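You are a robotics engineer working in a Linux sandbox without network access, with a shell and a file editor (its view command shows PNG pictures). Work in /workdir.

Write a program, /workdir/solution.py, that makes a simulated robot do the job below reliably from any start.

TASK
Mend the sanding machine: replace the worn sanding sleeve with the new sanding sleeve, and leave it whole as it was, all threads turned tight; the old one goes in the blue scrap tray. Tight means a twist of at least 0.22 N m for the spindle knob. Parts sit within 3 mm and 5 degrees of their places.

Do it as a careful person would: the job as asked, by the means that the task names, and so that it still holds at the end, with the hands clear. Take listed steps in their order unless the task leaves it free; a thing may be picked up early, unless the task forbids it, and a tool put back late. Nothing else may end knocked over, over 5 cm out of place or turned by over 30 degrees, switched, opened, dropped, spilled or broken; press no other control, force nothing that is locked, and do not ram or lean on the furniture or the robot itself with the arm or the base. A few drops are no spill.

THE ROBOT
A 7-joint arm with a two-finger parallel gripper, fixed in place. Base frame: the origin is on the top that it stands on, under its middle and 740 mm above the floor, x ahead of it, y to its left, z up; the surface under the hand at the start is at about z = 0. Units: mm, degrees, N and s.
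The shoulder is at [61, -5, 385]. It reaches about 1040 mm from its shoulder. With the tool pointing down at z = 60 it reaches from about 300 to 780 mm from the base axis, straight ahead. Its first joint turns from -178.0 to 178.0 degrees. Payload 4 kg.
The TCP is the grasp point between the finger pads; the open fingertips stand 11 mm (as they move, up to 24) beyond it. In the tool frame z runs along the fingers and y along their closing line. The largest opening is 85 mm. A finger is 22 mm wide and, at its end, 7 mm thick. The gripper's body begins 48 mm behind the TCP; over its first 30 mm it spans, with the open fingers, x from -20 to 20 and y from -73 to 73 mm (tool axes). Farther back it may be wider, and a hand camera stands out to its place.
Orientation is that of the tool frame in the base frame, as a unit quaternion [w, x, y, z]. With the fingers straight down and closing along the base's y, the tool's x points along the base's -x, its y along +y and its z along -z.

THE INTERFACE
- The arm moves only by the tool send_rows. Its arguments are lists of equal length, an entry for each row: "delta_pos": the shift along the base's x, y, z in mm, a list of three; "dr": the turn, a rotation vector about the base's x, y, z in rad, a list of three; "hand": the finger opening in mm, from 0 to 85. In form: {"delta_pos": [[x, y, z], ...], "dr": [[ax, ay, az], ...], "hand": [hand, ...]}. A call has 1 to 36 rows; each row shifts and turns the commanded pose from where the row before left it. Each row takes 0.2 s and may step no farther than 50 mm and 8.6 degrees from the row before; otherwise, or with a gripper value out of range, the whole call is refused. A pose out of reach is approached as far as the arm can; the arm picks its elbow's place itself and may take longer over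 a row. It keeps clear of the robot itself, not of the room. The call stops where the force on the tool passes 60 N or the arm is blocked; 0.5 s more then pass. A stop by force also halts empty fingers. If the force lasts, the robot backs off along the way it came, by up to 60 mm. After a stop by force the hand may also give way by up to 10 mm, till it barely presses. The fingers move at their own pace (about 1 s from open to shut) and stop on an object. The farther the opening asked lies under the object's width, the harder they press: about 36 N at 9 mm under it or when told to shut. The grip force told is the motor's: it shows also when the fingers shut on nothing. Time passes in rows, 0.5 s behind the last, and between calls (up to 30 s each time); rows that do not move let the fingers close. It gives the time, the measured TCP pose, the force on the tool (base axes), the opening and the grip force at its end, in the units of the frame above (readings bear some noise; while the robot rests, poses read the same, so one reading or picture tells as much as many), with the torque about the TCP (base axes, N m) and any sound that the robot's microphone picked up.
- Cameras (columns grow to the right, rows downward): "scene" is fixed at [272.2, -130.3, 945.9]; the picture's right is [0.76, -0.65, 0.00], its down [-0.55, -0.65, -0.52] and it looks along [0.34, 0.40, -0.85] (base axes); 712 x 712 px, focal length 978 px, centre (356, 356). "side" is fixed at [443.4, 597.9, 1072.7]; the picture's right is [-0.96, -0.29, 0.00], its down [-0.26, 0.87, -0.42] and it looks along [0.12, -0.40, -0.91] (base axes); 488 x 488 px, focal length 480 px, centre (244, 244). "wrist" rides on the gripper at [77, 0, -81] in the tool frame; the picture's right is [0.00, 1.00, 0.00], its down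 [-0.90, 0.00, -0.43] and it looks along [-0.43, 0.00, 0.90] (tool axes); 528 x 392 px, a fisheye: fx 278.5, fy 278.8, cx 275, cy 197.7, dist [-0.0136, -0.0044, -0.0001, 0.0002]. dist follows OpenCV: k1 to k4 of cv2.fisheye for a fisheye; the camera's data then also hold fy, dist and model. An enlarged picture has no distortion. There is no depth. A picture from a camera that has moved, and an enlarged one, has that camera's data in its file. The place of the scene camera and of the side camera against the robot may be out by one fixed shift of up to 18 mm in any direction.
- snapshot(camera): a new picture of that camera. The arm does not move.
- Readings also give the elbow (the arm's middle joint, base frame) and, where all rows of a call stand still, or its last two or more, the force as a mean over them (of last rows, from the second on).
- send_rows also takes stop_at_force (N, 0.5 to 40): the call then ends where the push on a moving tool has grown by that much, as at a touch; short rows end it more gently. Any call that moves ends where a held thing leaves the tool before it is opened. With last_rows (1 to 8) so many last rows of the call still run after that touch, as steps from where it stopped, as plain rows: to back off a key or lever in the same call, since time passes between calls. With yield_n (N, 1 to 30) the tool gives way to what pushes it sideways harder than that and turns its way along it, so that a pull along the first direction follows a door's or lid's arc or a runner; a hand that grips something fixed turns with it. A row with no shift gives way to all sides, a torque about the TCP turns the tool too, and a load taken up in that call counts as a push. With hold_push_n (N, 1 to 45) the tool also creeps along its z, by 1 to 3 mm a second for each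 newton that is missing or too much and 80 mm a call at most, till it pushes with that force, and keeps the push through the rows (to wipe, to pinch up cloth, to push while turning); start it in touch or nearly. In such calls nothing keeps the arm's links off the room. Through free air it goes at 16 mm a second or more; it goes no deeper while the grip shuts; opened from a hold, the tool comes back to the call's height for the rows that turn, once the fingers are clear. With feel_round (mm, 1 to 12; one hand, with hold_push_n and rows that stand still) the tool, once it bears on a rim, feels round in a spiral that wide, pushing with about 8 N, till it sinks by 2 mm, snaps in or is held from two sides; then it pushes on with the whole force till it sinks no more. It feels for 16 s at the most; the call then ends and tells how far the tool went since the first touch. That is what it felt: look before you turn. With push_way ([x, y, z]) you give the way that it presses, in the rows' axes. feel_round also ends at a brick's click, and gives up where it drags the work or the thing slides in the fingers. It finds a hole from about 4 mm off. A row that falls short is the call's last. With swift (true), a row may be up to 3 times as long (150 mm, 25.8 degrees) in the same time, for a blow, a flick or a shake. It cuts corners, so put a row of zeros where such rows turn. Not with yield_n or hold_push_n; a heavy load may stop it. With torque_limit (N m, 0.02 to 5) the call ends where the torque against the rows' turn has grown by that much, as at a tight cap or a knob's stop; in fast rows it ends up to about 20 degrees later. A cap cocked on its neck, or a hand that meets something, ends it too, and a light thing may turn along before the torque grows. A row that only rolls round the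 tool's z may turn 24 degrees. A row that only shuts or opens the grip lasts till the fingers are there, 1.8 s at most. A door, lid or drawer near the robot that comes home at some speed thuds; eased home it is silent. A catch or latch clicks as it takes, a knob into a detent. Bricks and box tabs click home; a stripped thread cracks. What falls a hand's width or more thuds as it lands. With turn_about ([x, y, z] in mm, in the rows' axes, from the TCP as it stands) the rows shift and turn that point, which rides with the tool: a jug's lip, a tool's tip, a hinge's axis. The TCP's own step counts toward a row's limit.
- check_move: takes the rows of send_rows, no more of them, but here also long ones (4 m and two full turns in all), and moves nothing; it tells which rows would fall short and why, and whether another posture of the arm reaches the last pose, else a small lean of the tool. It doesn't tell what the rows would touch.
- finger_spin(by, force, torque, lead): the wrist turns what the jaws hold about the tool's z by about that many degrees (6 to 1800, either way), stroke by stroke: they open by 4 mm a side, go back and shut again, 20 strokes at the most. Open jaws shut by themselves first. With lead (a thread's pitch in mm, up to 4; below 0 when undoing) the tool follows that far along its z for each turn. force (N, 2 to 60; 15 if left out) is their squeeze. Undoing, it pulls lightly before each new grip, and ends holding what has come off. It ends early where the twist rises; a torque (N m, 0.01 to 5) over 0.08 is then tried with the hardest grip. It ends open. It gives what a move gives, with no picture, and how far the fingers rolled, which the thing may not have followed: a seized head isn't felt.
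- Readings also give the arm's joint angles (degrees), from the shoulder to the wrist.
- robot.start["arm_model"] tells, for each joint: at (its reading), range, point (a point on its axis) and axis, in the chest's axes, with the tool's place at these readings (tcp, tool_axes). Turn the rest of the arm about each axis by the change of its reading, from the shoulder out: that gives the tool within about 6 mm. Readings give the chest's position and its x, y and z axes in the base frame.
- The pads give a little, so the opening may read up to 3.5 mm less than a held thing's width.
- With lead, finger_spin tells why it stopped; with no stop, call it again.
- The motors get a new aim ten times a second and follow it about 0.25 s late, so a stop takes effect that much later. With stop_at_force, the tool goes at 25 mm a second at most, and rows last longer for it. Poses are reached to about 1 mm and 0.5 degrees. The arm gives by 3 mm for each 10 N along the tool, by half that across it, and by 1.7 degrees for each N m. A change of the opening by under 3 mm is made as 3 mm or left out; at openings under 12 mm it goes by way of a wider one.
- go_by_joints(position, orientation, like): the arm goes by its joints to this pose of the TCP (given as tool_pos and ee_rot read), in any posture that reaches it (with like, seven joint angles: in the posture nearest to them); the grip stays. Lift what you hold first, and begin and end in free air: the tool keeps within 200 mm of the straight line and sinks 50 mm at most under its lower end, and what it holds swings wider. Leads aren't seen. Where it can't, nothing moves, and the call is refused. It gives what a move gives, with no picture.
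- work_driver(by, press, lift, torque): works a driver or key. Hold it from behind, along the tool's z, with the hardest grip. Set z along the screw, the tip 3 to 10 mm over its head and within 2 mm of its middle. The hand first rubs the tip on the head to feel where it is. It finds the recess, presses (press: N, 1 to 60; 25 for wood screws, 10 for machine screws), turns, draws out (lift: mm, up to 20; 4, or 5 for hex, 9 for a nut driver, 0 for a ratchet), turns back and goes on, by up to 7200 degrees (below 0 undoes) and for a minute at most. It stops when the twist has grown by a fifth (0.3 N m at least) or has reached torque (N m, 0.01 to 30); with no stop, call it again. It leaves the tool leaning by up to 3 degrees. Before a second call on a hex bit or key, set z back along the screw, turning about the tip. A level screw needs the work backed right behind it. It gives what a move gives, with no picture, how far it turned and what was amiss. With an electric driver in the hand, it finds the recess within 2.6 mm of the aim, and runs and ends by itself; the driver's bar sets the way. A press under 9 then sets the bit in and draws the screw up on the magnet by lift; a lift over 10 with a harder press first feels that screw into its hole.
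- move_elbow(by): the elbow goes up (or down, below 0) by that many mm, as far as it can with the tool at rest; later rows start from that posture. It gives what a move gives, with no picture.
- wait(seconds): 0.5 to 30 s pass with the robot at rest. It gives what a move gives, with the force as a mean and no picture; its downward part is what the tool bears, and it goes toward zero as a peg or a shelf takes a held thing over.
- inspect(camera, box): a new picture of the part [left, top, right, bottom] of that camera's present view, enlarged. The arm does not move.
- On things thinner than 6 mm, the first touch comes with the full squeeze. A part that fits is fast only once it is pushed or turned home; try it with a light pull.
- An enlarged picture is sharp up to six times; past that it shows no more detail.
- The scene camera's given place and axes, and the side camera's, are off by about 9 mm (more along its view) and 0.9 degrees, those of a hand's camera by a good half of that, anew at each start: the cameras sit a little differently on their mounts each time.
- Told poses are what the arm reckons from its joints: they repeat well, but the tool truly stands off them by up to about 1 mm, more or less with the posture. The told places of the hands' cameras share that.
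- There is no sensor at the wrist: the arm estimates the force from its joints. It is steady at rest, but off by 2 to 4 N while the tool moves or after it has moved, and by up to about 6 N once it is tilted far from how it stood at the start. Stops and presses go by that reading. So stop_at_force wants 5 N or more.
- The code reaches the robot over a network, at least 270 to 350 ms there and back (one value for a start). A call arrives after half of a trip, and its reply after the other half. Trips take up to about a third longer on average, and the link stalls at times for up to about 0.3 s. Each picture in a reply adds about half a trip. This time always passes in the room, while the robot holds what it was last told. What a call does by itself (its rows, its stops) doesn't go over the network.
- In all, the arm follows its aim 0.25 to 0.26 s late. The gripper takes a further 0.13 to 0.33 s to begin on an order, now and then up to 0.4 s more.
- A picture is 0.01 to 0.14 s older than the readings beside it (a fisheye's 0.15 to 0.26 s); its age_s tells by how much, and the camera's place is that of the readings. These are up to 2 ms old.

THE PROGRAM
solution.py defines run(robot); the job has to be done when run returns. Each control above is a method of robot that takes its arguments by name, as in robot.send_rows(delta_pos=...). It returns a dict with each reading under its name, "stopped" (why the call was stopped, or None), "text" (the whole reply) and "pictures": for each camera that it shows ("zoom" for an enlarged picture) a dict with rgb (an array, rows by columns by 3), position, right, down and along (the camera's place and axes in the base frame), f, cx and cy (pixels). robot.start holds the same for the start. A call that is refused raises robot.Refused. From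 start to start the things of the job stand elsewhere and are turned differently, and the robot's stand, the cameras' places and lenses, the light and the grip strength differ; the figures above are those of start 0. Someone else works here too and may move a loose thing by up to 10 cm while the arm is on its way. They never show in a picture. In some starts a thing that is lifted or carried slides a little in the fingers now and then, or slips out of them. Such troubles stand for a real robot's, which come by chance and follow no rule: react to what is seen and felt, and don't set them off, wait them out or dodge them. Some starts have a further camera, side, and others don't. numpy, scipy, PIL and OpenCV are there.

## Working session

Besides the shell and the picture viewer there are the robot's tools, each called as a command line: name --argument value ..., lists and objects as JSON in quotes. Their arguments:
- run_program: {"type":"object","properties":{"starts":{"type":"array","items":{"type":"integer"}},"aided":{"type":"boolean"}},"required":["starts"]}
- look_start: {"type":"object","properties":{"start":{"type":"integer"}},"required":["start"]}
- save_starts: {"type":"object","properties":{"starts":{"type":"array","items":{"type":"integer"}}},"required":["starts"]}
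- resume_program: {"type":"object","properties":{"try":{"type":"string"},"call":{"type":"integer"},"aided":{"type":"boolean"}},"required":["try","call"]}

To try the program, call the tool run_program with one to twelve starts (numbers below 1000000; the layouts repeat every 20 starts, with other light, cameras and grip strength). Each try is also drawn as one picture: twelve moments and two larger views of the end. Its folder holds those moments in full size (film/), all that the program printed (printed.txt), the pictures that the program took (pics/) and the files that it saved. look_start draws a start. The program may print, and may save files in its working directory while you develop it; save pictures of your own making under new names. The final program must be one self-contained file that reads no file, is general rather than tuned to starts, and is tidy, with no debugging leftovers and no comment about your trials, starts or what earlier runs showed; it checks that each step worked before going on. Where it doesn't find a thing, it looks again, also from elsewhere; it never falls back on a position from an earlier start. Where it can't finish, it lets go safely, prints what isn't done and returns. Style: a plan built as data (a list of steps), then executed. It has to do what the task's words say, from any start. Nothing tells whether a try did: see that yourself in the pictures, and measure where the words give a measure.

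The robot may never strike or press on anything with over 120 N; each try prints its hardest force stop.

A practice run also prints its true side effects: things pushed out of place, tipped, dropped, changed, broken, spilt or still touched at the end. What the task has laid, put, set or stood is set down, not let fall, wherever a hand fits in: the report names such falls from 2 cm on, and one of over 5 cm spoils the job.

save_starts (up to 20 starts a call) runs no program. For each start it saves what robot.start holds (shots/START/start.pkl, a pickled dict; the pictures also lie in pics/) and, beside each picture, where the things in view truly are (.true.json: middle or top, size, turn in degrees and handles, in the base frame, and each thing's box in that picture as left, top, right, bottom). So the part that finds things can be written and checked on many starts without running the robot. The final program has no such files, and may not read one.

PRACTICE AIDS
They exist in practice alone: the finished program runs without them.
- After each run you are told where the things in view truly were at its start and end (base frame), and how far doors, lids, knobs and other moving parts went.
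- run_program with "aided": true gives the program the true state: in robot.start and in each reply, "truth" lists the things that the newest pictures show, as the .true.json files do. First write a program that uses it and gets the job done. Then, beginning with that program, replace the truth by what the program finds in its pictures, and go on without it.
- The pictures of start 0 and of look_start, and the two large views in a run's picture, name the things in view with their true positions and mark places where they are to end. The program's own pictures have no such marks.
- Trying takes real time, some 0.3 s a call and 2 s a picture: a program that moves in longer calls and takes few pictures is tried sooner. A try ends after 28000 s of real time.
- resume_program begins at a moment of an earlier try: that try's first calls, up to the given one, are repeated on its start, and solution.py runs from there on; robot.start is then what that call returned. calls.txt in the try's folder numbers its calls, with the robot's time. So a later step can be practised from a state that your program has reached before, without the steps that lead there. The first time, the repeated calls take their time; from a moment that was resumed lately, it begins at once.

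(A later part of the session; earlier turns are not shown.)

```bash
cd /workdir && cat dev/build.sh && dev/build.sh final && wc -l solution.py && awk 'length>120' solution.py | head && python -c "import ast,sys; ast.parse(open('solution.py').read()); print('ok')" && grep -n "open(\|pickle\|truth\|np.save\|imwrite" solution.py
```

```text
#!/bin/bash
cd /workdir
cat dev/hdr.py src/_const.py src/[a-z]_*.py > solution.py
if [ "$1" != final ]; then cat dev/logger.py >> solution.py; fi
if [ -n "$2" ]; then cat "$2" >> solution.py; fi
python3 -c "exec(compile(open('solution.py').read(),'solution.py','exec'))"
1610 solution.py
ok
```

```bash
cd /workdir && sed -n 1,420p solution.py
```

```text
"""Mends the bobbin sander: swaps the worn sanding sleeve for the new one and screws the knob tight again.

Everything is found with the hand camera and checked by sight or by touch. PLAN, at the end, lists the steps.
"""
from collections import namedtuple
from functools import lru_cache, partial
from itertools import combinations, product

import cv2
import numpy as np
from scipy import ndimage, optimize
from scipy.spatial.transform import Rotation

# The machine and its parts, in mm; heights are above the bench.
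TABLE_Z, TABLE_HALF, THROAT_RADIUS = 84.0, 110.0, 42.0
DRUM_RADIUS, DRUM_TOP, THREAD_TIP, THREAD_PITCH = 18.5, 164.0, 190.0, 1.25
SLEEVE_RADIUS, SLEEVE_LENGTH = 22.0, 76.0
INSERT_RADIUS, INSERT_HEIGHT, KNOB_MEAN_RADIUS, KNOB_LOBE = 5.75, 21.6, 18.7, 1.8
KNOB_SEAT = 176.0
KNOB_TOP = KNOB_SEAT + INSERT_HEIGHT
TRAY_HALF, TRAY_RIM, TRAY_FLOOR = (63.0, 78.0), 35.0, 4.0

# Twist in N m. The job asks for 0.22; the reading is noisy, so the knob gets a good margin.
SEATING_TWIST, FINAL_TWIST, LEAST_TWIST = 0.30, 0.44, 0.33

# The wrist turns this far to either side of the arm's direction, and the hand leans this far, in degrees.
SWING, MOST_LEAN = 150.0, 60.0

Part = namedtuple("Part", [
    "name",
    "height",
    "mouth",    # the height of its foot as it begins to slide onto the spindle
    "seat",     # the height of its foot when it has slid all the way
    "grip",     # the TCP's height over its foot when it is taken upright
    "waist",    # the height at which it is taken when it has fallen over
    "width",    # the opening that is read with it held upright
    "squeeze",  # the opening asked for to hold it; None for the gentle grip that a sleeve needs
    "clear",    # the opening that passes round it
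    "profile",  # (radius, height) of its corners
    "rings",    # (radius, height) of the edges that show from above
    "rims"])    # (radius, height, first and last azimuth, lobe) of the edges that show when it is held

KNOB = Part("spindle knob", 22.0, THREAD_TIP, 183.0, 27.0, 15.0, 35.3, 20.0, 54.0,
            ((10, 0), (20.5, 8), (20.5, 22)),
            ((5.87, 21.57), (4.13, 21.5)),
            ((5.87, 21.57, -180, 180, 0), (4.13, 21.5, -180, 180, 0), (18.6, 21.5, 130, 230, 1.9),
             (17.8, 9.8, -35, 35, 1.7)))
WASHER = Part("clamping washer", 12.0, THREAD_TIP, DRUM_TOP, 29.0, 2.0, 25.0, 10.0, 46.0,
              ((22, 0), (22, 3.6), (13, 12)),
              ((21.9, 3.2), (7.58, 12.1), (12.26, 12.0)),
              ((12.26, 12.0, -180, 180, 0), (7.58, 12.1, -180, 180, 0), (22.1, 3.0, -50, 50, 0),
               (21.15, 3.6, -50, 50, 0)))
NEW = Part("new sleeve", SLEEVE_LENGTH, DRUM_TOP, 86.0, 65.0, 50.0, 42.5, None, 64.0,
           ((SLEEVE_RADIUS, 0), (SLEEVE_RADIUS, SLEEVE_LENGTH)),
           ((21.5, SLEEVE_LENGTH),),
           ((18.91, 74.94, -75, 75, 0), (19.37, 76.53, 100, 260, 0), (20.74, 76.43, 100, 260, 0),
            (21.48, -0.89, -65, 65, 0)))
WORN = NEW._replace(name="worn sleeve")
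SLEEVES = (NEW, WORN)
OVERTURNED_WASHER_RINGS, OVERTURNED_HUB_RING = ((21.9, 11.6), (7.4, 12.0)), (9.5, 22.0)

# Where a part is: the middle of its underside, its own upward axis and, for the knob, a lobe's azimuth.
Place = namedtuple("Place", "foot axis turn", defaults=(None,))


class Setback(Exception):
    """A step did not work out; it may be tried again."""


# ---------------------------------------------------------------- geometry

UP = np.array([0.0, 0.0, 1.0])


def unit(v):
    v = np.asarray(v, float)
    return v / np.maximum(np.linalg.norm(v, axis=-1, keepdims=True), 1e-9)


def towards(degrees):
    """Level unit vector with this azimuth."""
    a = np.radians(degrees)
    return np.array([np.cos(a), np.sin(a), 0.0])


def azimuth(v):
    return float(np.degrees(np.arctan2(v[1], v[0])))


def wrap(degrees, period=360.0):
    return (degrees + period / 2) % period - period / 2


def at_height(p, z):
    return np.array([p[0], p[1], z], float)


def level_gap(a, b):
    return float(np.hypot(a[0] - b[0], a[1] - b[1]))


def angle_between(a, b):
    return float(np.degrees(np.arccos(np.clip(unit(a) @ unit(b), -1, 1))))


def about_vertical(degrees):
    return Rotation.from_euler("z", degrees, degrees=True)


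def square_to(axis):
    """Two unit vectors square to `axis` and to each other."""
    a = unit(np.cross([0, 1, 0] if abs(axis[1]) < 0.9 else [1, 0, 0], axis))
    return a, np.cross(axis, a)


def circle(centre, radius, axis=UP, count=72):
    a, b = square_to(axis)
    t = np.linspace(0, 2 * np.pi, count, endpoint=False)[:, None]
    return np.asarray(centre, float) + radius * (np.cos(t) * a + np.sin(t) * b)


def middle_of(part, place):
    return place.foot + part.height / 2 * place.axis


def body(part, place, extra=0.0, count=16):
    """Points on the part's corners, or that much outside them."""
    return np.vstack([circle(place.foot + height * place.axis, radius + extra, place.axis, count)
                      for radius, height in part.profile])


def is_upright(place):
    return place.axis[2] > 0.95


class Frame:
    """A position and an orientation."""

    def __init__(self, pos, rot):
        self.pos, self.rot = np.array(pos, float), rot

    def __mul__(self, other):
        return Frame(self.out(other.pos), self.rot * other.rot)

    def inverse(self):
        return Frame(-self.rot.inv().apply(self.pos), self.rot.inv())

    def at(self, pos):
        return Frame(pos, self.rot)

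    def raised(self, by):
        return self.at(self.pos + by * UP)

    def near(self, other, mm, degrees):
        turn = np.degrees((self.rot * other.rot.inv()).magnitude())
        return np.linalg.norm(self.pos - other.pos) < mm and turn < degrees

    def out(self, points):
        return np.asarray(points, float) @ self.rot.as_matrix().T + self.pos

    def into(self, points):
        return (np.asarray(points, float) - self.pos) @ self.rot.as_matrix()


def hand_at(pos, heading, lean=0.0):
    """A pose with the fingers down, the camera's side facing `heading`, the fingertips swung that way by `lean`."""
    return Frame(pos, Rotation.from_euler("xyz", [180, -lean, heading], degrees=True))


def heading_of(pose):
    return azimuth(np.cross(UP, pose.rot.apply([0, 1, 0])))


def lean_of(pose):
    fingers = pose.rot.apply(UP)
    return float(np.degrees(np.arctan2(fingers @ towards(heading_of(pose)), -fingers[2])))


def camera_frame(picture):
    axes = np.column_stack([picture[k] for k in ("right", "down", "along")])
    return Frame(picture["position"], Rotation.from_matrix(axes))


def tool_frame(reading):
    w, x, y, z = reading["ee_rot"]
    return Frame(reading["tool_pos"], Rotation.from_quat([x, y, z, w]))


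class View:
    """A picture with the place and the lens of its camera."""

    def __init__(self, picture, fix=None):
        self.rgb = np.asarray(picture["rgb"], np.float32)
        self.told = camera_frame(picture)
        self.frame = self.told * fix if fix else self.told
        self.focal = np.array([picture["f"], picture.get("fy", picture["f"])], float)
        self.middle = np.array([picture["cx"], picture["cy"]], float) - 0.5
        self.fisheye = picture.get("model") == "fisheye"
        self.dist = picture.get("dist")

    def _bend(self, theta):
        return theta * (1 + sum(k * theta ** (2 * i + 2) for i, k in enumerate(self.dist)))

    def project(self, points, frame=None):
        p = (frame or self.frame).into(points)
        if self.fisheye:
            off = np.maximum(np.linalg.norm(p[..., :2], axis=-1, keepdims=True), 1e-9)
            theta = np.minimum(np.arctan2(off, p[..., 2:]), 1.6)
            return self.middle + self.focal * p[..., :2] * self._bend(theta) / off
        return self.middle + self.focal * p[..., :2] / np.maximum(p[..., 2:], 1e-3)

    def rays(self, pixels):
        q = (np.asarray(pixels, float) - self.middle) / self.focal
        if self.fisheye:
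            bent = np.maximum(np.linalg.norm(q, axis=-1, keepdims=True), 1e-9)
            theta = bent
            for _ in range(5):
                theta = theta + bent - self._bend(theta)
            local = np.concatenate([q / bent * np.sin(theta), np.cos(theta)], -1)
        else:
            local = unit(np.concatenate([q, np.ones_like(q[..., :1])], -1))
        return local @ self.frame.rot.as_matrix().T

    def on_level(self, pixels, z):
        """Where the rays of these pixels meet the height z."""
        d = self.rays(pixels)
        return self.frame.pos + d * (z - self.frame.pos[2]) / np.minimum(d[..., 2:], -1e-3)

    def pixels_per_mm(self, point):
        local = self.frame.into(point)
        return self.focal[0] / (np.linalg.norm(local) if self.fisheye else max(local[2], 1.0))

    def shows(self, pixels, margin=2):
        h, w = self.rgb.shape[:2]
        u, v = pixels[..., 0], pixels[..., 1]
        return (u >= margin) & (v >= margin) & (u <= w - 1 - margin) & (v <= h - 1 - margin)

    def sample(self, pixels, image=None):
        image = self.rgb if image is None else image
        flat = np.asarray(pixels, float).reshape(-1, 2)
        where = [flat[:, 1], flat[:, 0]]
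        layers = image[..., None] if image.ndim == 2 else image
        values = np.stack([ndimage.map_coordinates(layers[..., c], where, order=1, mode="nearest")
                           for c in range(layers.shape[2])], -1)
        return values.reshape(pixels.shape[:-1] + image.shape[2:])


# ------------------------------------------------------------------ vision

def balanced(view):
    """The picture with its colour cast taken out, judged by its grey parts."""
    pixels = view.rgb[::3, ::3].reshape(-1, 3) + 1
    level = pixels.mean(1)
    grey = (np.ptp(pixels, axis=1) < 0.3 * level) & (level > 50) & (level < 235)
    if grey.sum() < 200:
        return view.rgb
    return view.rgb / np.median(pixels[grey] / level[grey, None], axis=0).astype(np.float32)


def tint(view, name):
    """How red, blue or brassy each pixel is, whatever its brightness."""
    r, g, b = np.moveaxis(cv2.GaussianBlur(balanced(view), (0, 0), 0.8), -1, 0)
    excess = {"red": r - g - np.maximum(g - b, 0) * 1.5,
              "blue": b - r,
              "brass": np.minimum(r, 1.3 * g) - b}[name]
    return excess / (r + g + b + 25)


def shade(view, blur=0.8):
    """The logarithm of each pixel's brightness."""
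    return np.log(cv2.GaussianBlur(view.rgb.mean(2), (0, 0), blur) + 12)


def blobs(mask, least=6):
    """The outlines of a mask's patches, the largest first."""
    found, _ = cv2.findContours(mask.astype(np.uint8), cv2.RETR_EXTERNAL, cv2.CHAIN_APPROX_NONE)
    found = sorted((c for c in found if cv2.contourArea(c) >= least), key=cv2.contourArea, reverse=True)
    return [c[:, 0].astype(float) for c in found]


def level_grid(centre, half, step):
    ticks = np.arange(-half, half + step / 2, step)
    x, y = np.meshgrid(ticks, ticks, indexing="ij")
    return np.stack([x, y, np.zeros_like(x)], -1) + centre


def seek_edges(view, image, points, outward, reach, sign):
    """The strongest edge within `reach` mm of each point along `outward`: pixels and heights of step.

    With sign 1 the image has to rise outwards, with -1 to fall."""
    start = view.project(points)
    across = view.project(points + 0.1 * outward) - start
    span = max(3, int(reach * view.pixels_per_mm(points.mean(0))))
    offsets = np.arange(-span - 2, span + 2.01, 0.5)
    across = unit(across)
    track = start[:, None] + offsets[None, :, None] * across[:, None]
    values = sign * view.sample(track, image)
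    rise = values[:, 8:] - values[:, :-8]
    slope = ndimage.gaussian_filter1d(values, 2.0, axis=1, order=1)[:, 4:-4]
    best = np.clip(slope.argmax(1), 1, slope.shape[1] - 2)
    row = np.arange(len(points))
    before, peak, after = (slope[row, best + k] for k in (-1, 0, 1))
    shift = np.clip(0.5 * (after - before) / np.maximum(2 * peak - before - after, 1e-9), -1, 1)
    pixels = start + (offsets[best + 4] + 0.5 * shift)[:, None] * across
    return pixels, np.where(view.shows(pixels, 4), rise[row, best], 0.0)


def off_circle(view, pixels, centre, radius, frame=None):
    """How far outside a level circle the pixels lie, in mm within its plane."""
    eye, d = view.frame.pos, view.rays(pixels)
    if frame is not None:
        eye, d = frame.pos, (frame.rot * view.frame.rot.inv()).apply(d)
    hits = eye + d * (centre[2] - eye[2]) / d[:, 2:]
    return np.linalg.norm(hits - centre, axis=1) - radius


def fit_circle(view, image, centre, radius, sign, step, reaches, free_height=False):
    """Pulls a level circle onto the picture's edges: its centre, its edge pixels and their share of the round."""
    basis = np.eye(3 if free_height else 2, 3)
    centre = np.array(centre, float)
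    for reach in reaches:
        points = circle(centre, radius)
        pixels, height = seek_edges(view, image, points, unit(points - centre), reach, sign)
        pixels = pixels[height > step]
        if len(pixels) < 10:
            return centre, pixels, 0.0
        move = optimize.least_squares(lambda m: off_circle(view, pixels, centre + m @ basis, radius),
                                      np.zeros(len(basis)), loss="cauchy", f_scale=reach / 5, max_nfev=60).x
        centre = centre + move @ basis
    near = np.abs(off_circle(view, pixels, centre, radius)) < max(0.3, 1.2 / view.pixels_per_mm(centre))
    return centre, pixels[near], near.sum() / len(points)


def ring_scores(view, grid):
    """How much each grid point looks like the middle of the dark throat ring in the machine's table."""
    image = shade(view)
    score = np.zeros(grid.shape[:-1])
    for way in circle([0, 0, 0], 1.0, count=20):
        inner, outer = (view.project(grid + r * way) for r in (THROAT_RADIUS - 4, THROAT_RADIUS + 4))
        contrast = view.sample(outer, image) - view.sample(inner, image)
        score += np.clip(contrast, -0.2, 0.4) * view.shows(outer)
    return score / (20 * 0.4)


def find_machine(view):
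    """The foot of the spindle in a wide view: a throat ring with the brass of the knob above it."""
    h, w = view.rgb.shape[:2]
    grid = level_grid(view.on_level(np.array([w / 2, h / 2]), TABLE_Z), 420, 4.0)
    score = ring_scores(view, grid)
    brass, dark = tint(view, "brass"), shade(view)
    best, best_score = None, 0.0
    for i, j in np.argwhere((score == ndimage.maximum_filter(score, 9)) & (score > 0.45)):
        near = level_grid(at_height(grid[i, j], KNOB_TOP), 9, 1.0).reshape(-1, 3)
        gold = view.sample(view.project(near), brass)
        top = near[gold.argmax()]
        knob = np.median(view.sample(view.project(circle(top, 13)), dark))
        table = np.median(view.sample(view.project(circle(grid[i, j], 60)), dark))
        if gold.max() > 0.07 and table - knob > 0.25 and score[i, j] + gold.max() > best_score:
            best, best_score = grid[i, j], score[i, j] + gold.max()
    return best


def find_throat(view, guess):
    """The edge pixels of the throat ring near this point, or None."""
    grid = level_grid(at_height(guess, TABLE_Z), 16, 1.5).reshape(-1, 3)
    start = grid[ring_scores(view, grid).argmax()]
    _, pixels, share = fit_circle(view, shade(view), start, THROAT_RADIUS, 1, 0.12, (4, 1.5), free_height=True)
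    return pixels if share > 0.35 else None


def find_insert(view, guess):
    """The edge pixels of the knob's brass insert near this point, or None."""
    brass, dark = tint(view, "brass"), shade(view)
    for outline in blobs(cv2.morphologyEx((brass > 0.17).astype(np.uint8), cv2.MORPH_CLOSE, np.ones((3, 3))))[:12]:
        hull = cv2.convexHull(outline.astype(np.float32))[:, 0]
        middle, radius = cv2.minEnclosingCircle(view.on_level(hull, guess[2])[:, :2].astype(np.float32))
        if not 0.65 * INSERT_RADIUS < radius < 1.5 * INSERT_RADIUS:
            continue
        start = view.frame.pos + (at_height(middle, guess[2]) - view.frame.pos) * INSERT_RADIUS / radius
        centre, pixels, share = fit_circle(view, view.rgb[..., 0] - view.rgb[..., 2], start, INSERT_RADIUS,
                                           -1, 12, (1.2, 0.6), free_height=True)
        around = view.project(circle(centre, 12))
        in_knob = np.median(view.sample(around, brass)) < 0.08 and np.median(view.sample(around, dark)) < np.log(150)
        if share > 0.6 and in_knob and np.linalg.norm(centre - guess) < 35:
            return pixels
    return None


def table_turn(view, spindle):
    """The azimuth of one side of the machine's square table."""
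    image = shade(view)
    along = np.linspace(-80, 80, 33)[:, None]
    turns = np.arange(0, 90, 0.5)
    scores = np.zeros(len(turns))
    for i, turn in enumerate(turns):
        for side in turn + np.arange(0, 360, 90):
            edge = at_height(spindle, TABLE_Z) + TABLE_HALF * towards(side) + along * towards(side + 90)
            inner, outer = (view.sample(view.project(edge + d * towards(side)), image) for d in (-3, 3))
            scores[i] += np.clip(np.abs(inner - outer), 0, 0.2).mean()
    return float(turns[ndimage.gaussian_filter1d(scores, 2, mode="wrap").argmax()])


def calibrate(sightings, spindle):
    """Solves for the hand camera's mounting error and the spindle's place.

    Each sighting is a view with the edge pixels of the throat ring and of the knob's insert."""
    def unpack(x):
        return Frame(x[:3], Rotation.from_rotvec(x[3:6], degrees=True)), np.array([x[6], x[7], x[8]])

    def residuals(x):
        fix, foot = unpack(x)
        out = [x[:3] / 5, x[3:6] / 0.7, [x[8] / 1.0], x[9:] / 0.25]
        for (view, throat, insert), slack in zip(sightings, x[9:].reshape(-1, 3)):
            frame = view.told * fix
            frame.pos += slack
            for pixels, z, radius in ((throat, TABLE_Z, THROAT_RADIUS), (insert, KNOB_TOP, INSERT_RADIUS)):
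                off = off_circle(view, pixels, foot + z * UP, radius, frame=frame)
                out.append(off / (0.04 * np.sqrt(len(pixels))))
        return np.concatenate(out)
```

run_program --starts '[224,225,226,227,228,229,230,231,232,233,234,235]'

```text
start 224: the program ran to its end; ended at 447 s after 173 calls; force stops 0; side effects: none; picture: runs/039_start224/film.png
truly, at the start (base frame, mm): new sanding sleeve middle [278.0, -377.0, 38.0], turned -96.0 degrees; clamping washer middle [234.0, -629.0, 170.0], turned 135.0 degrees; spindle knob middle [234.0, -629.0, 187.0], turned 135.0 degrees; worn sanding sleeve middle [234.0, -629.0, 124.0], turned 135.0 degrees; bobbin scrap top [430.0, -742.0, 4.0], turned 129.0 degrees
truly, at the end (base frame, mm): new sanding sleeve middle [234.0, -629.0, 124.0], turned -116.0 degrees; clamping washer middle [234.0, -629.0, 170.0], turned 136.0 degrees; spindle knob middle [234.0, -629.0, 187.0], turned 145.0 degrees; worn sanding sleeve middle [432.0, -742.0, 42.0], turned 155.0 degrees; bobbin scrap top [431.0, -742.0, 4.0], turned 129.0 degrees; walnut cross rail middle [46.0, -399.0, 9.0], turned -135.0 degrees; long maple rail middle [-14.0, -361.0, 9.0], turned -135.0 degrees; sanding machine leaflet middle [177.0, -880.0, 133.0], turned 133.0 degrees; blue scrap tray middle [431.0, -742.0, 18.0], turned 129.0 degrees
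Done.

start 225: the program ran to its end; ended at 457 s after 190 calls; force stops 0; side effects: none; picture: runs/039_start225/film.png
truly, at the start (base frame, mm): new sanding sleeve middle [389.0, 19.0, 38.0], turned 103.0 degrees; clamping washer middle [594.0, 127.0, 170.0], turned -135.0 degrees; spindle knob middle [594.0, 127.0, 187.0], turned -135.0 degrees; worn sanding sleeve middle [594.0, 127.0, 124.0], turned -135.0 degrees; bobbin scrap top [684.0, 332.0, 4.0], turned -116.0 degrees
truly, at the end (base frame, mm): new sanding sleeve middle [594.0, 128.0, 124.0], turned 115.0 degrees; clamping washer middle [594.0, 127.0, 170.0], turned -130.0 degrees; spindle knob middle [594.0, 127.0, 187.0], turned -80.0 degrees; worn sanding sleeve middle [686.0, 332.0, 42.0], turned -100.0 degrees; bobbin scrap top [685.0, 332.0, 4.0], turned -116.0 degrees; walnut cross rail middle [364.0, -60.0, 9.0], turned -45.0 degrees; blue scrap tray middle [685.0, 332.0, 18.0], turned -116.0 degrees; long maple rail middle [325.0, -120.0, 9.0], turned -45.0 degrees
Done.

start 226: the program ran to its end; ended at 463 s after 183 calls; force stops 0; side effects: none; picture: runs/039_start226/film.png
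truly, at the start (base frame, mm): new sanding sleeve middle [581.0, 10.0, 38.0], turned 0.0 degrees; clamping washer middle [665.0, 198.0, 170.0], turned -135.0 degrees; spindle knob middle [665.0, 198.0, 187.0], turned -135.0 degrees; worn sanding sleeve middle [665.0, 198.0, 124.0], turned -135.0 degrees; bobbin scrap top [732.0, 448.0, 4.0], turned -147.0 degrees
truly, at the end (base frame, mm): new sanding sleeve middle [665.0, 198.0, 124.0], turned 27.0 degrees; clamping washer middle [665.0, 198.0, 170.0], turned -94.0 degrees; spindle knob middle [665.0, 198.0, 187.0], turned -132.0 degrees; worn sanding sleeve middle [733.0, 448.0, 42.0], turned -100.0 degrees; bobbin scrap top [732.0, 448.0, 4.0], turned -147.0 degrees; walnut cross rail middle [435.0, 11.0, 9.0], turned -45.0 degrees; long maple rail middle [396.0, -49.0, 9.0], turned -45.0 degrees
Done.

start 227: the program ran to its end; ended at 460 s after 201 calls; force stops 0; side effects: none; picture: runs/039_start227/film.png
truly, at the start (base frame, mm): new sanding sleeve middle [306.0, 141.0, 38.0], turned 150.0 degrees; clamping washer middle [488.0, 92.0, 170.0], turned -135.0 degrees; spindle knob middle [488.0, 92.0, 187.0], turned -135.0 degrees; worn sanding sleeve middle [488.0, 92.0, 124.0], turned -135.0 degrees; bobbin scrap top [632.0, 283.0, 4.0], turned -131.0 degrees; walnut cross rail middle [258.0, -96.0, 9.0], turned -45.0 degrees
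truly, at the end (base frame, mm): new sanding sleeve middle [489.0, 92.0, 124.0], turned -180.0 degrees; clamping washer middle [488.0, 92.0, 170.0], turned 177.0 degrees; spindle knob middle [488.0, 92.0, 187.0], turned -84.0 degrees; worn sanding sleeve middle [633.0, 283.0, 42.0], turned -112.0 degrees; bobbin scrap top [633.0, 284.0, 4.0], turned -131.0 degrees; walnut cross rail middle [258.0, -96.0, 9.0], turned -45.0 degrees; long maple rail middle [219.0, -156.0, 9.0], turned -45.0 degrees; blue scrap tray middle [633.0, 284.0, 18.0], turned -131.0 degrees; sanding machine leaflet middle [795.0, 112.0, 133.0], turned -134.0 degrees
Done.

start 228: the program ran to its end; ended at 440 s after 184 calls; force stops 0; side effects: none; picture: runs/039_start228/film.png
truly, at the start (base frame, mm): new sanding sleeve middle [102.0, -237.0, 38.0], turned -179.0 degrees; clamping washer middle [57.0, -523.0, 170.0], turned 135.0 degrees; spindle knob middle [57.0, -523.0, 187.0], turned 135.0 degrees; worn sanding sleeve middle [57.0, -523.0, 124.0], turned 135.0 degrees; bobbin scrap top [275.0, -615.0, 4.0], turned 114.0 degrees; walnut cross rail middle [-131.0, -293.0, 9.0], turned -135.0 degrees; long maple rail middle [-191.0, -255.0, 9.0], turned -135.0 degrees; long maple rail middle [-247.0, -198.0, 9.0], turned -135.0 degrees
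truly, at the end (base frame, mm): new sanding sleeve middle [57.0, -523.0, 124.0], turned 166.0 degrees; clamping washer middle [56.0, -524.0, 170.0], turned 130.0 degrees; spindle knob middle [57.0, -523.0, 187.0], turned -174.0 degrees; worn sanding sleeve middle [275.0, -617.0, 42.0], turned -177.0 degrees; bobbin scrap top [275.0, -617.0, 4.0], turned 114.0 degrees; walnut cross rail middle [-131.0, -293.0, 9.0], turned -135.0 degrees; sanding machine leaflet middle [39.0, -784.0, 133.0], turned 139.0 degrees; blue scrap tray middle [275.0, -617.0, 18.0], turned 114.0 degrees
Done.

start 229: the program ran to its end; ended at 443 s after 173 calls; force stops 0; side effects: none; picture: runs/039_start229/film.png
truly, at the start (base frame, mm): new sanding sleeve middle [495.0, 232.0, 38.0], turned 52.0 degrees; clamping washer middle [629.0, 163.0, 170.0], turned -135.0 degrees; spindle knob middle [629.0, 163.0, 187.0], turned -135.0 degrees; worn sanding sleeve middle [629.0, 163.0, 124.0], turned -135.0 degrees; bobbin scrap top [811.0, 347.0, 4.0], turned -135.0 degrees
truly, at the end (base frame, mm): new sanding sleeve middle [629.0, 162.0, 124.0], turned -64.0 degrees; clamping washer middle [630.0, 162.0, 170.0], turned -128.0 degrees; spindle knob middle [629.0, 163.0, 187.0], turned -74.0 degrees; worn sanding sleeve middle [812.0, 348.0, 42.0], turned -126.0 degrees; bobbin scrap top [811.0, 347.0, 4.0], turned -135.0 degrees; walnut cross rail middle [400.0, -25.0, 9.0], turned -45.0 degrees; long maple rail middle [361.0, -85.0, 9.0], turned -45.0 degrees
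Done.

start 230: the program ran to its end; ended at 512 s after 226 calls; force stops 0; side effects: none; picture: runs/039_start230/film.png
truly, at the start (base frame, mm): new sanding sleeve middle [243.0, -151.0, 38.0], turned 33.0 degrees; clamping washer middle [410.0, -280.0, 170.0], turned -180.0 degrees; spindle knob middle [410.0, -280.0, 187.0], turned -180.0 degrees; worn sanding sleeve middle [410.0, -280.0, 124.0], turned 180.0 degrees; bobbin scrap top [636.0, -234.0, 4.0], turned 176.0 degrees
truly, at the end (base frame, mm): new sanding sleeve middle [411.0, -280.0, 124.0], turned 37.0 degrees; clamping washer middle [410.0, -280.0, 170.0], turned -67.0 degrees; spindle knob middle [410.0, -280.0, 187.0], turned -128.0 degrees; worn sanding sleeve middle [635.0, -234.0, 42.0], turned -166.0 degrees; bobbin scrap top [636.0, -234.0, 4.0], turned 176.0 degrees; walnut cross rail middle [115.0, -250.0, 9.0], turned -90.0 degrees; blue scrap tray middle [636.0, -234.0, 18.0], turned 176.0 degrees; long maple rail middle [45.0, -265.0, 9.0], turned -90.0 degrees
put the clamping washer back: the part slipped out of the fingers
Done.

start 231: the program ran to its end; ended at 451 s after 206 calls; force stops 0; side effects: none; picture: runs/039_start231/film.png
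truly, at the start (base frame, mm): new sanding sleeve middle [381.0, -60.0, 38.0], turned 38.0 degrees; clamping washer middle [488.0, 92.0, 170.0], turned -135.0 degrees; spindle knob middle [488.0, 92.0, 187.0], turned -135.0 degrees; worn sanding sleeve middle [488.0, 92.0, 124.0], turned -135.0 degrees; bobbin scrap top [602.0, 283.0, 4.0], turned -126.0 degrees
truly, at the end (base frame, mm): new sanding sleeve middle [488.0, 91.0, 124.0], turned 39.0 degrees; clamping washer middle [488.0, 91.0, 170.0], turned -133.0 degrees; spindle knob middle [488.0, 92.0, 187.0], turned -88.0 degrees; worn sanding sleeve middle [602.0, 283.0, 42.0], turned -101.0 degrees; bobbin scrap top [602.0, 283.0, 4.0], turned -126.0 degrees; walnut cross rail middle [258.0, -96.0, 9.0], turned -45.0 degrees; long maple rail middle [219.0, -156.0, 9.0], turned -45.0 degrees; sanding machine leaflet middle [744.0, 70.0, 133.0], turned -127.0 degrees
take off the clamping washer and put it aside: the part slipped out of the fingers
Done.

start 232: the program ran to its end; ended at 428 s after 178 calls; force stops 0; side effects: none; picture: runs/039_start232/film.png
truly, at the start (base frame, mm): new sanding sleeve middle [431.0, 259.0, 38.0], turned -30.0 degrees; clamping washer middle [559.0, 163.0, 170.0], turned -135.0 degrees; spindle knob middle [559.0, 163.0, 187.0], turned -135.0 degrees; worn sanding sleeve middle [559.0, 163.0, 124.0], turned -135.0 degrees; bobbin scrap top [712.0, 384.0, 4.0], turned -128.0 degrees
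truly, at the end (base frame, mm): new sanding sleeve middle [559.0, 162.0, 124.0], turned 26.0 degrees; clamping washer middle [559.0, 163.0, 170.0], turned -128.0 degrees; spindle knob middle [559.0, 163.0, 187.0], turned -134.0 degrees; worn sanding sleeve middle [713.0, 383.0, 42.0], turned -123.0 degrees; bobbin scrap top [713.0, 385.0, 4.0], turned -128.0 degrees; walnut cross rail middle [329.0, -25.0, 9.0], turned -45.0 degrees; long maple rail middle [290.0, -85.0, 9.0], turned -45.0 degrees
Done.

start 233: the program ran to its end; ended at 451 s after 188 calls; force stops 0; side effects: none; picture: runs/039_start233/film.png
truly, at the start (base frame, mm): new sanding sleeve middle [397.0, 120.0, 38.0], turned -23.0 degrees; clamping washer middle [629.0, 163.0, 170.0], turned -135.0 degrees; spindle knob middle [629.0, 163.0, 187.0], turned -135.0 degrees; worn sanding sleeve middle [629.0, 163.0, 124.0], turned -135.0 degrees; bobbin scrap top [679.0, 411.0, 4.0], turned -140.0 degrees
truly, at the end (base frame, mm): new sanding sleeve middle [630.0, 162.0, 124.0], turned -30.0 degrees; clamping washer middle [630.0, 162.0, 170.0], turned -129.0 degrees; spindle knob middle [629.0, 163.0, 187.0], turned -139.0 degrees; worn sanding sleeve middle [680.0, 412.0, 42.0], turned -87.0 degrees; bobbin scrap top [679.0, 411.0, 4.0], turned -140.0 degrees; walnut cross rail middle [400.0, -25.0, 9.0], turned -45.0 degrees; long maple rail middle [361.0, -85.0, 9.0], turned -45.0 degrees; blue scrap tray middle [679.0, 411.0, 18.0], turned -140.0 degrees
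Done.

start 234: the program ran to its end; ended at 478 s after 197 calls; force stops 0; side effects: none; picture: runs/039_start234/film.png
truly, at the start (base frame, mm): new sanding sleeve middle [281.0, 227.0, 38.0], turned -36.0 degrees; clamping washer middle [523.0, 127.0, 170.0], turned -135.0 degrees; spindle knob middle [523.0, 127.0, 187.0], turned -135.0 degrees; worn sanding sleeve middle [523.0, 127.0, 124.0], turned -135.0 degrees; bobbin scrap top [672.0, 308.0, 4.0], turned -134.0 degrees
truly, at the end (base frame, mm): new sanding sleeve middle [524.0, 127.0, 124.0], turned -63.0 degrees; clamping washer middle [524.0, 127.0, 170.0], turned -131.0 degrees; spindle knob middle [523.0, 127.0, 187.0], turned -81.0 degrees; worn sanding sleeve middle [674.0, 309.0, 42.0], turned -104.0 degrees; bobbin scrap top [673.0, 308.0, 4.0], turned -134.0 degrees; walnut cross rail middle [293.0, -60.0, 9.0], turned -45.0 degrees; sanding machine leaflet middle [799.0, 116.0, 133.0], turned -133.0 degrees; blue scrap tray middle [673.0, 308.0, 18.0], turned -134.0 degrees; long maple rail middle [255.0, -120.0, 9.0], turned -45.0 degrees
put the clamping washer back: the part slipped out of the fingers
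Done.

start 235: the program ran to its end; ended at 459 s after 186 calls; force stops 0; side effects: none; picture: runs/039_start235/film.png
truly, at the start (base frame, mm): new sanding sleeve middle [355.0, 379.0, 38.0], turned -28.0 degrees; clamping washer middle [330.0, 560.0, 170.0], turned -90.0 degrees; spindle knob middle [330.0, 560.0, 187.0], turned -90.0 degrees; worn sanding sleeve middle [330.0, 560.0, 124.0], turned -90.0 degrees; bobbin scrap top [215.0, 787.0, 4.0], turned -127.0 degrees; walnut cross rail middle [300.0, 265.0, 9.0], turned 0.0 degrees; long maple rail middle [315.0, 195.0, 9.0], turned 0.0 degrees
truly, at the end (base frame, mm): new sanding sleeve middle [330.0, 561.0, 124.0], turned -28.0 degrees; clamping washer middle [330.0, 560.0, 170.0], turned -85.0 degrees; spindle knob middle [330.0, 560.0, 187.0], turned -34.0 degrees; worn sanding sleeve middle [215.0, 788.0, 42.0], turned -64.0 degrees; bobbin scrap top [215.0, 787.0, 4.0], turned -127.0 degrees; walnut cross rail middle [300.0, 265.0, 9.0], turned 0.0 degrees; long maple rail middle [315.0, 195.0, 9.0], turned 0.0 degrees
Done.
```

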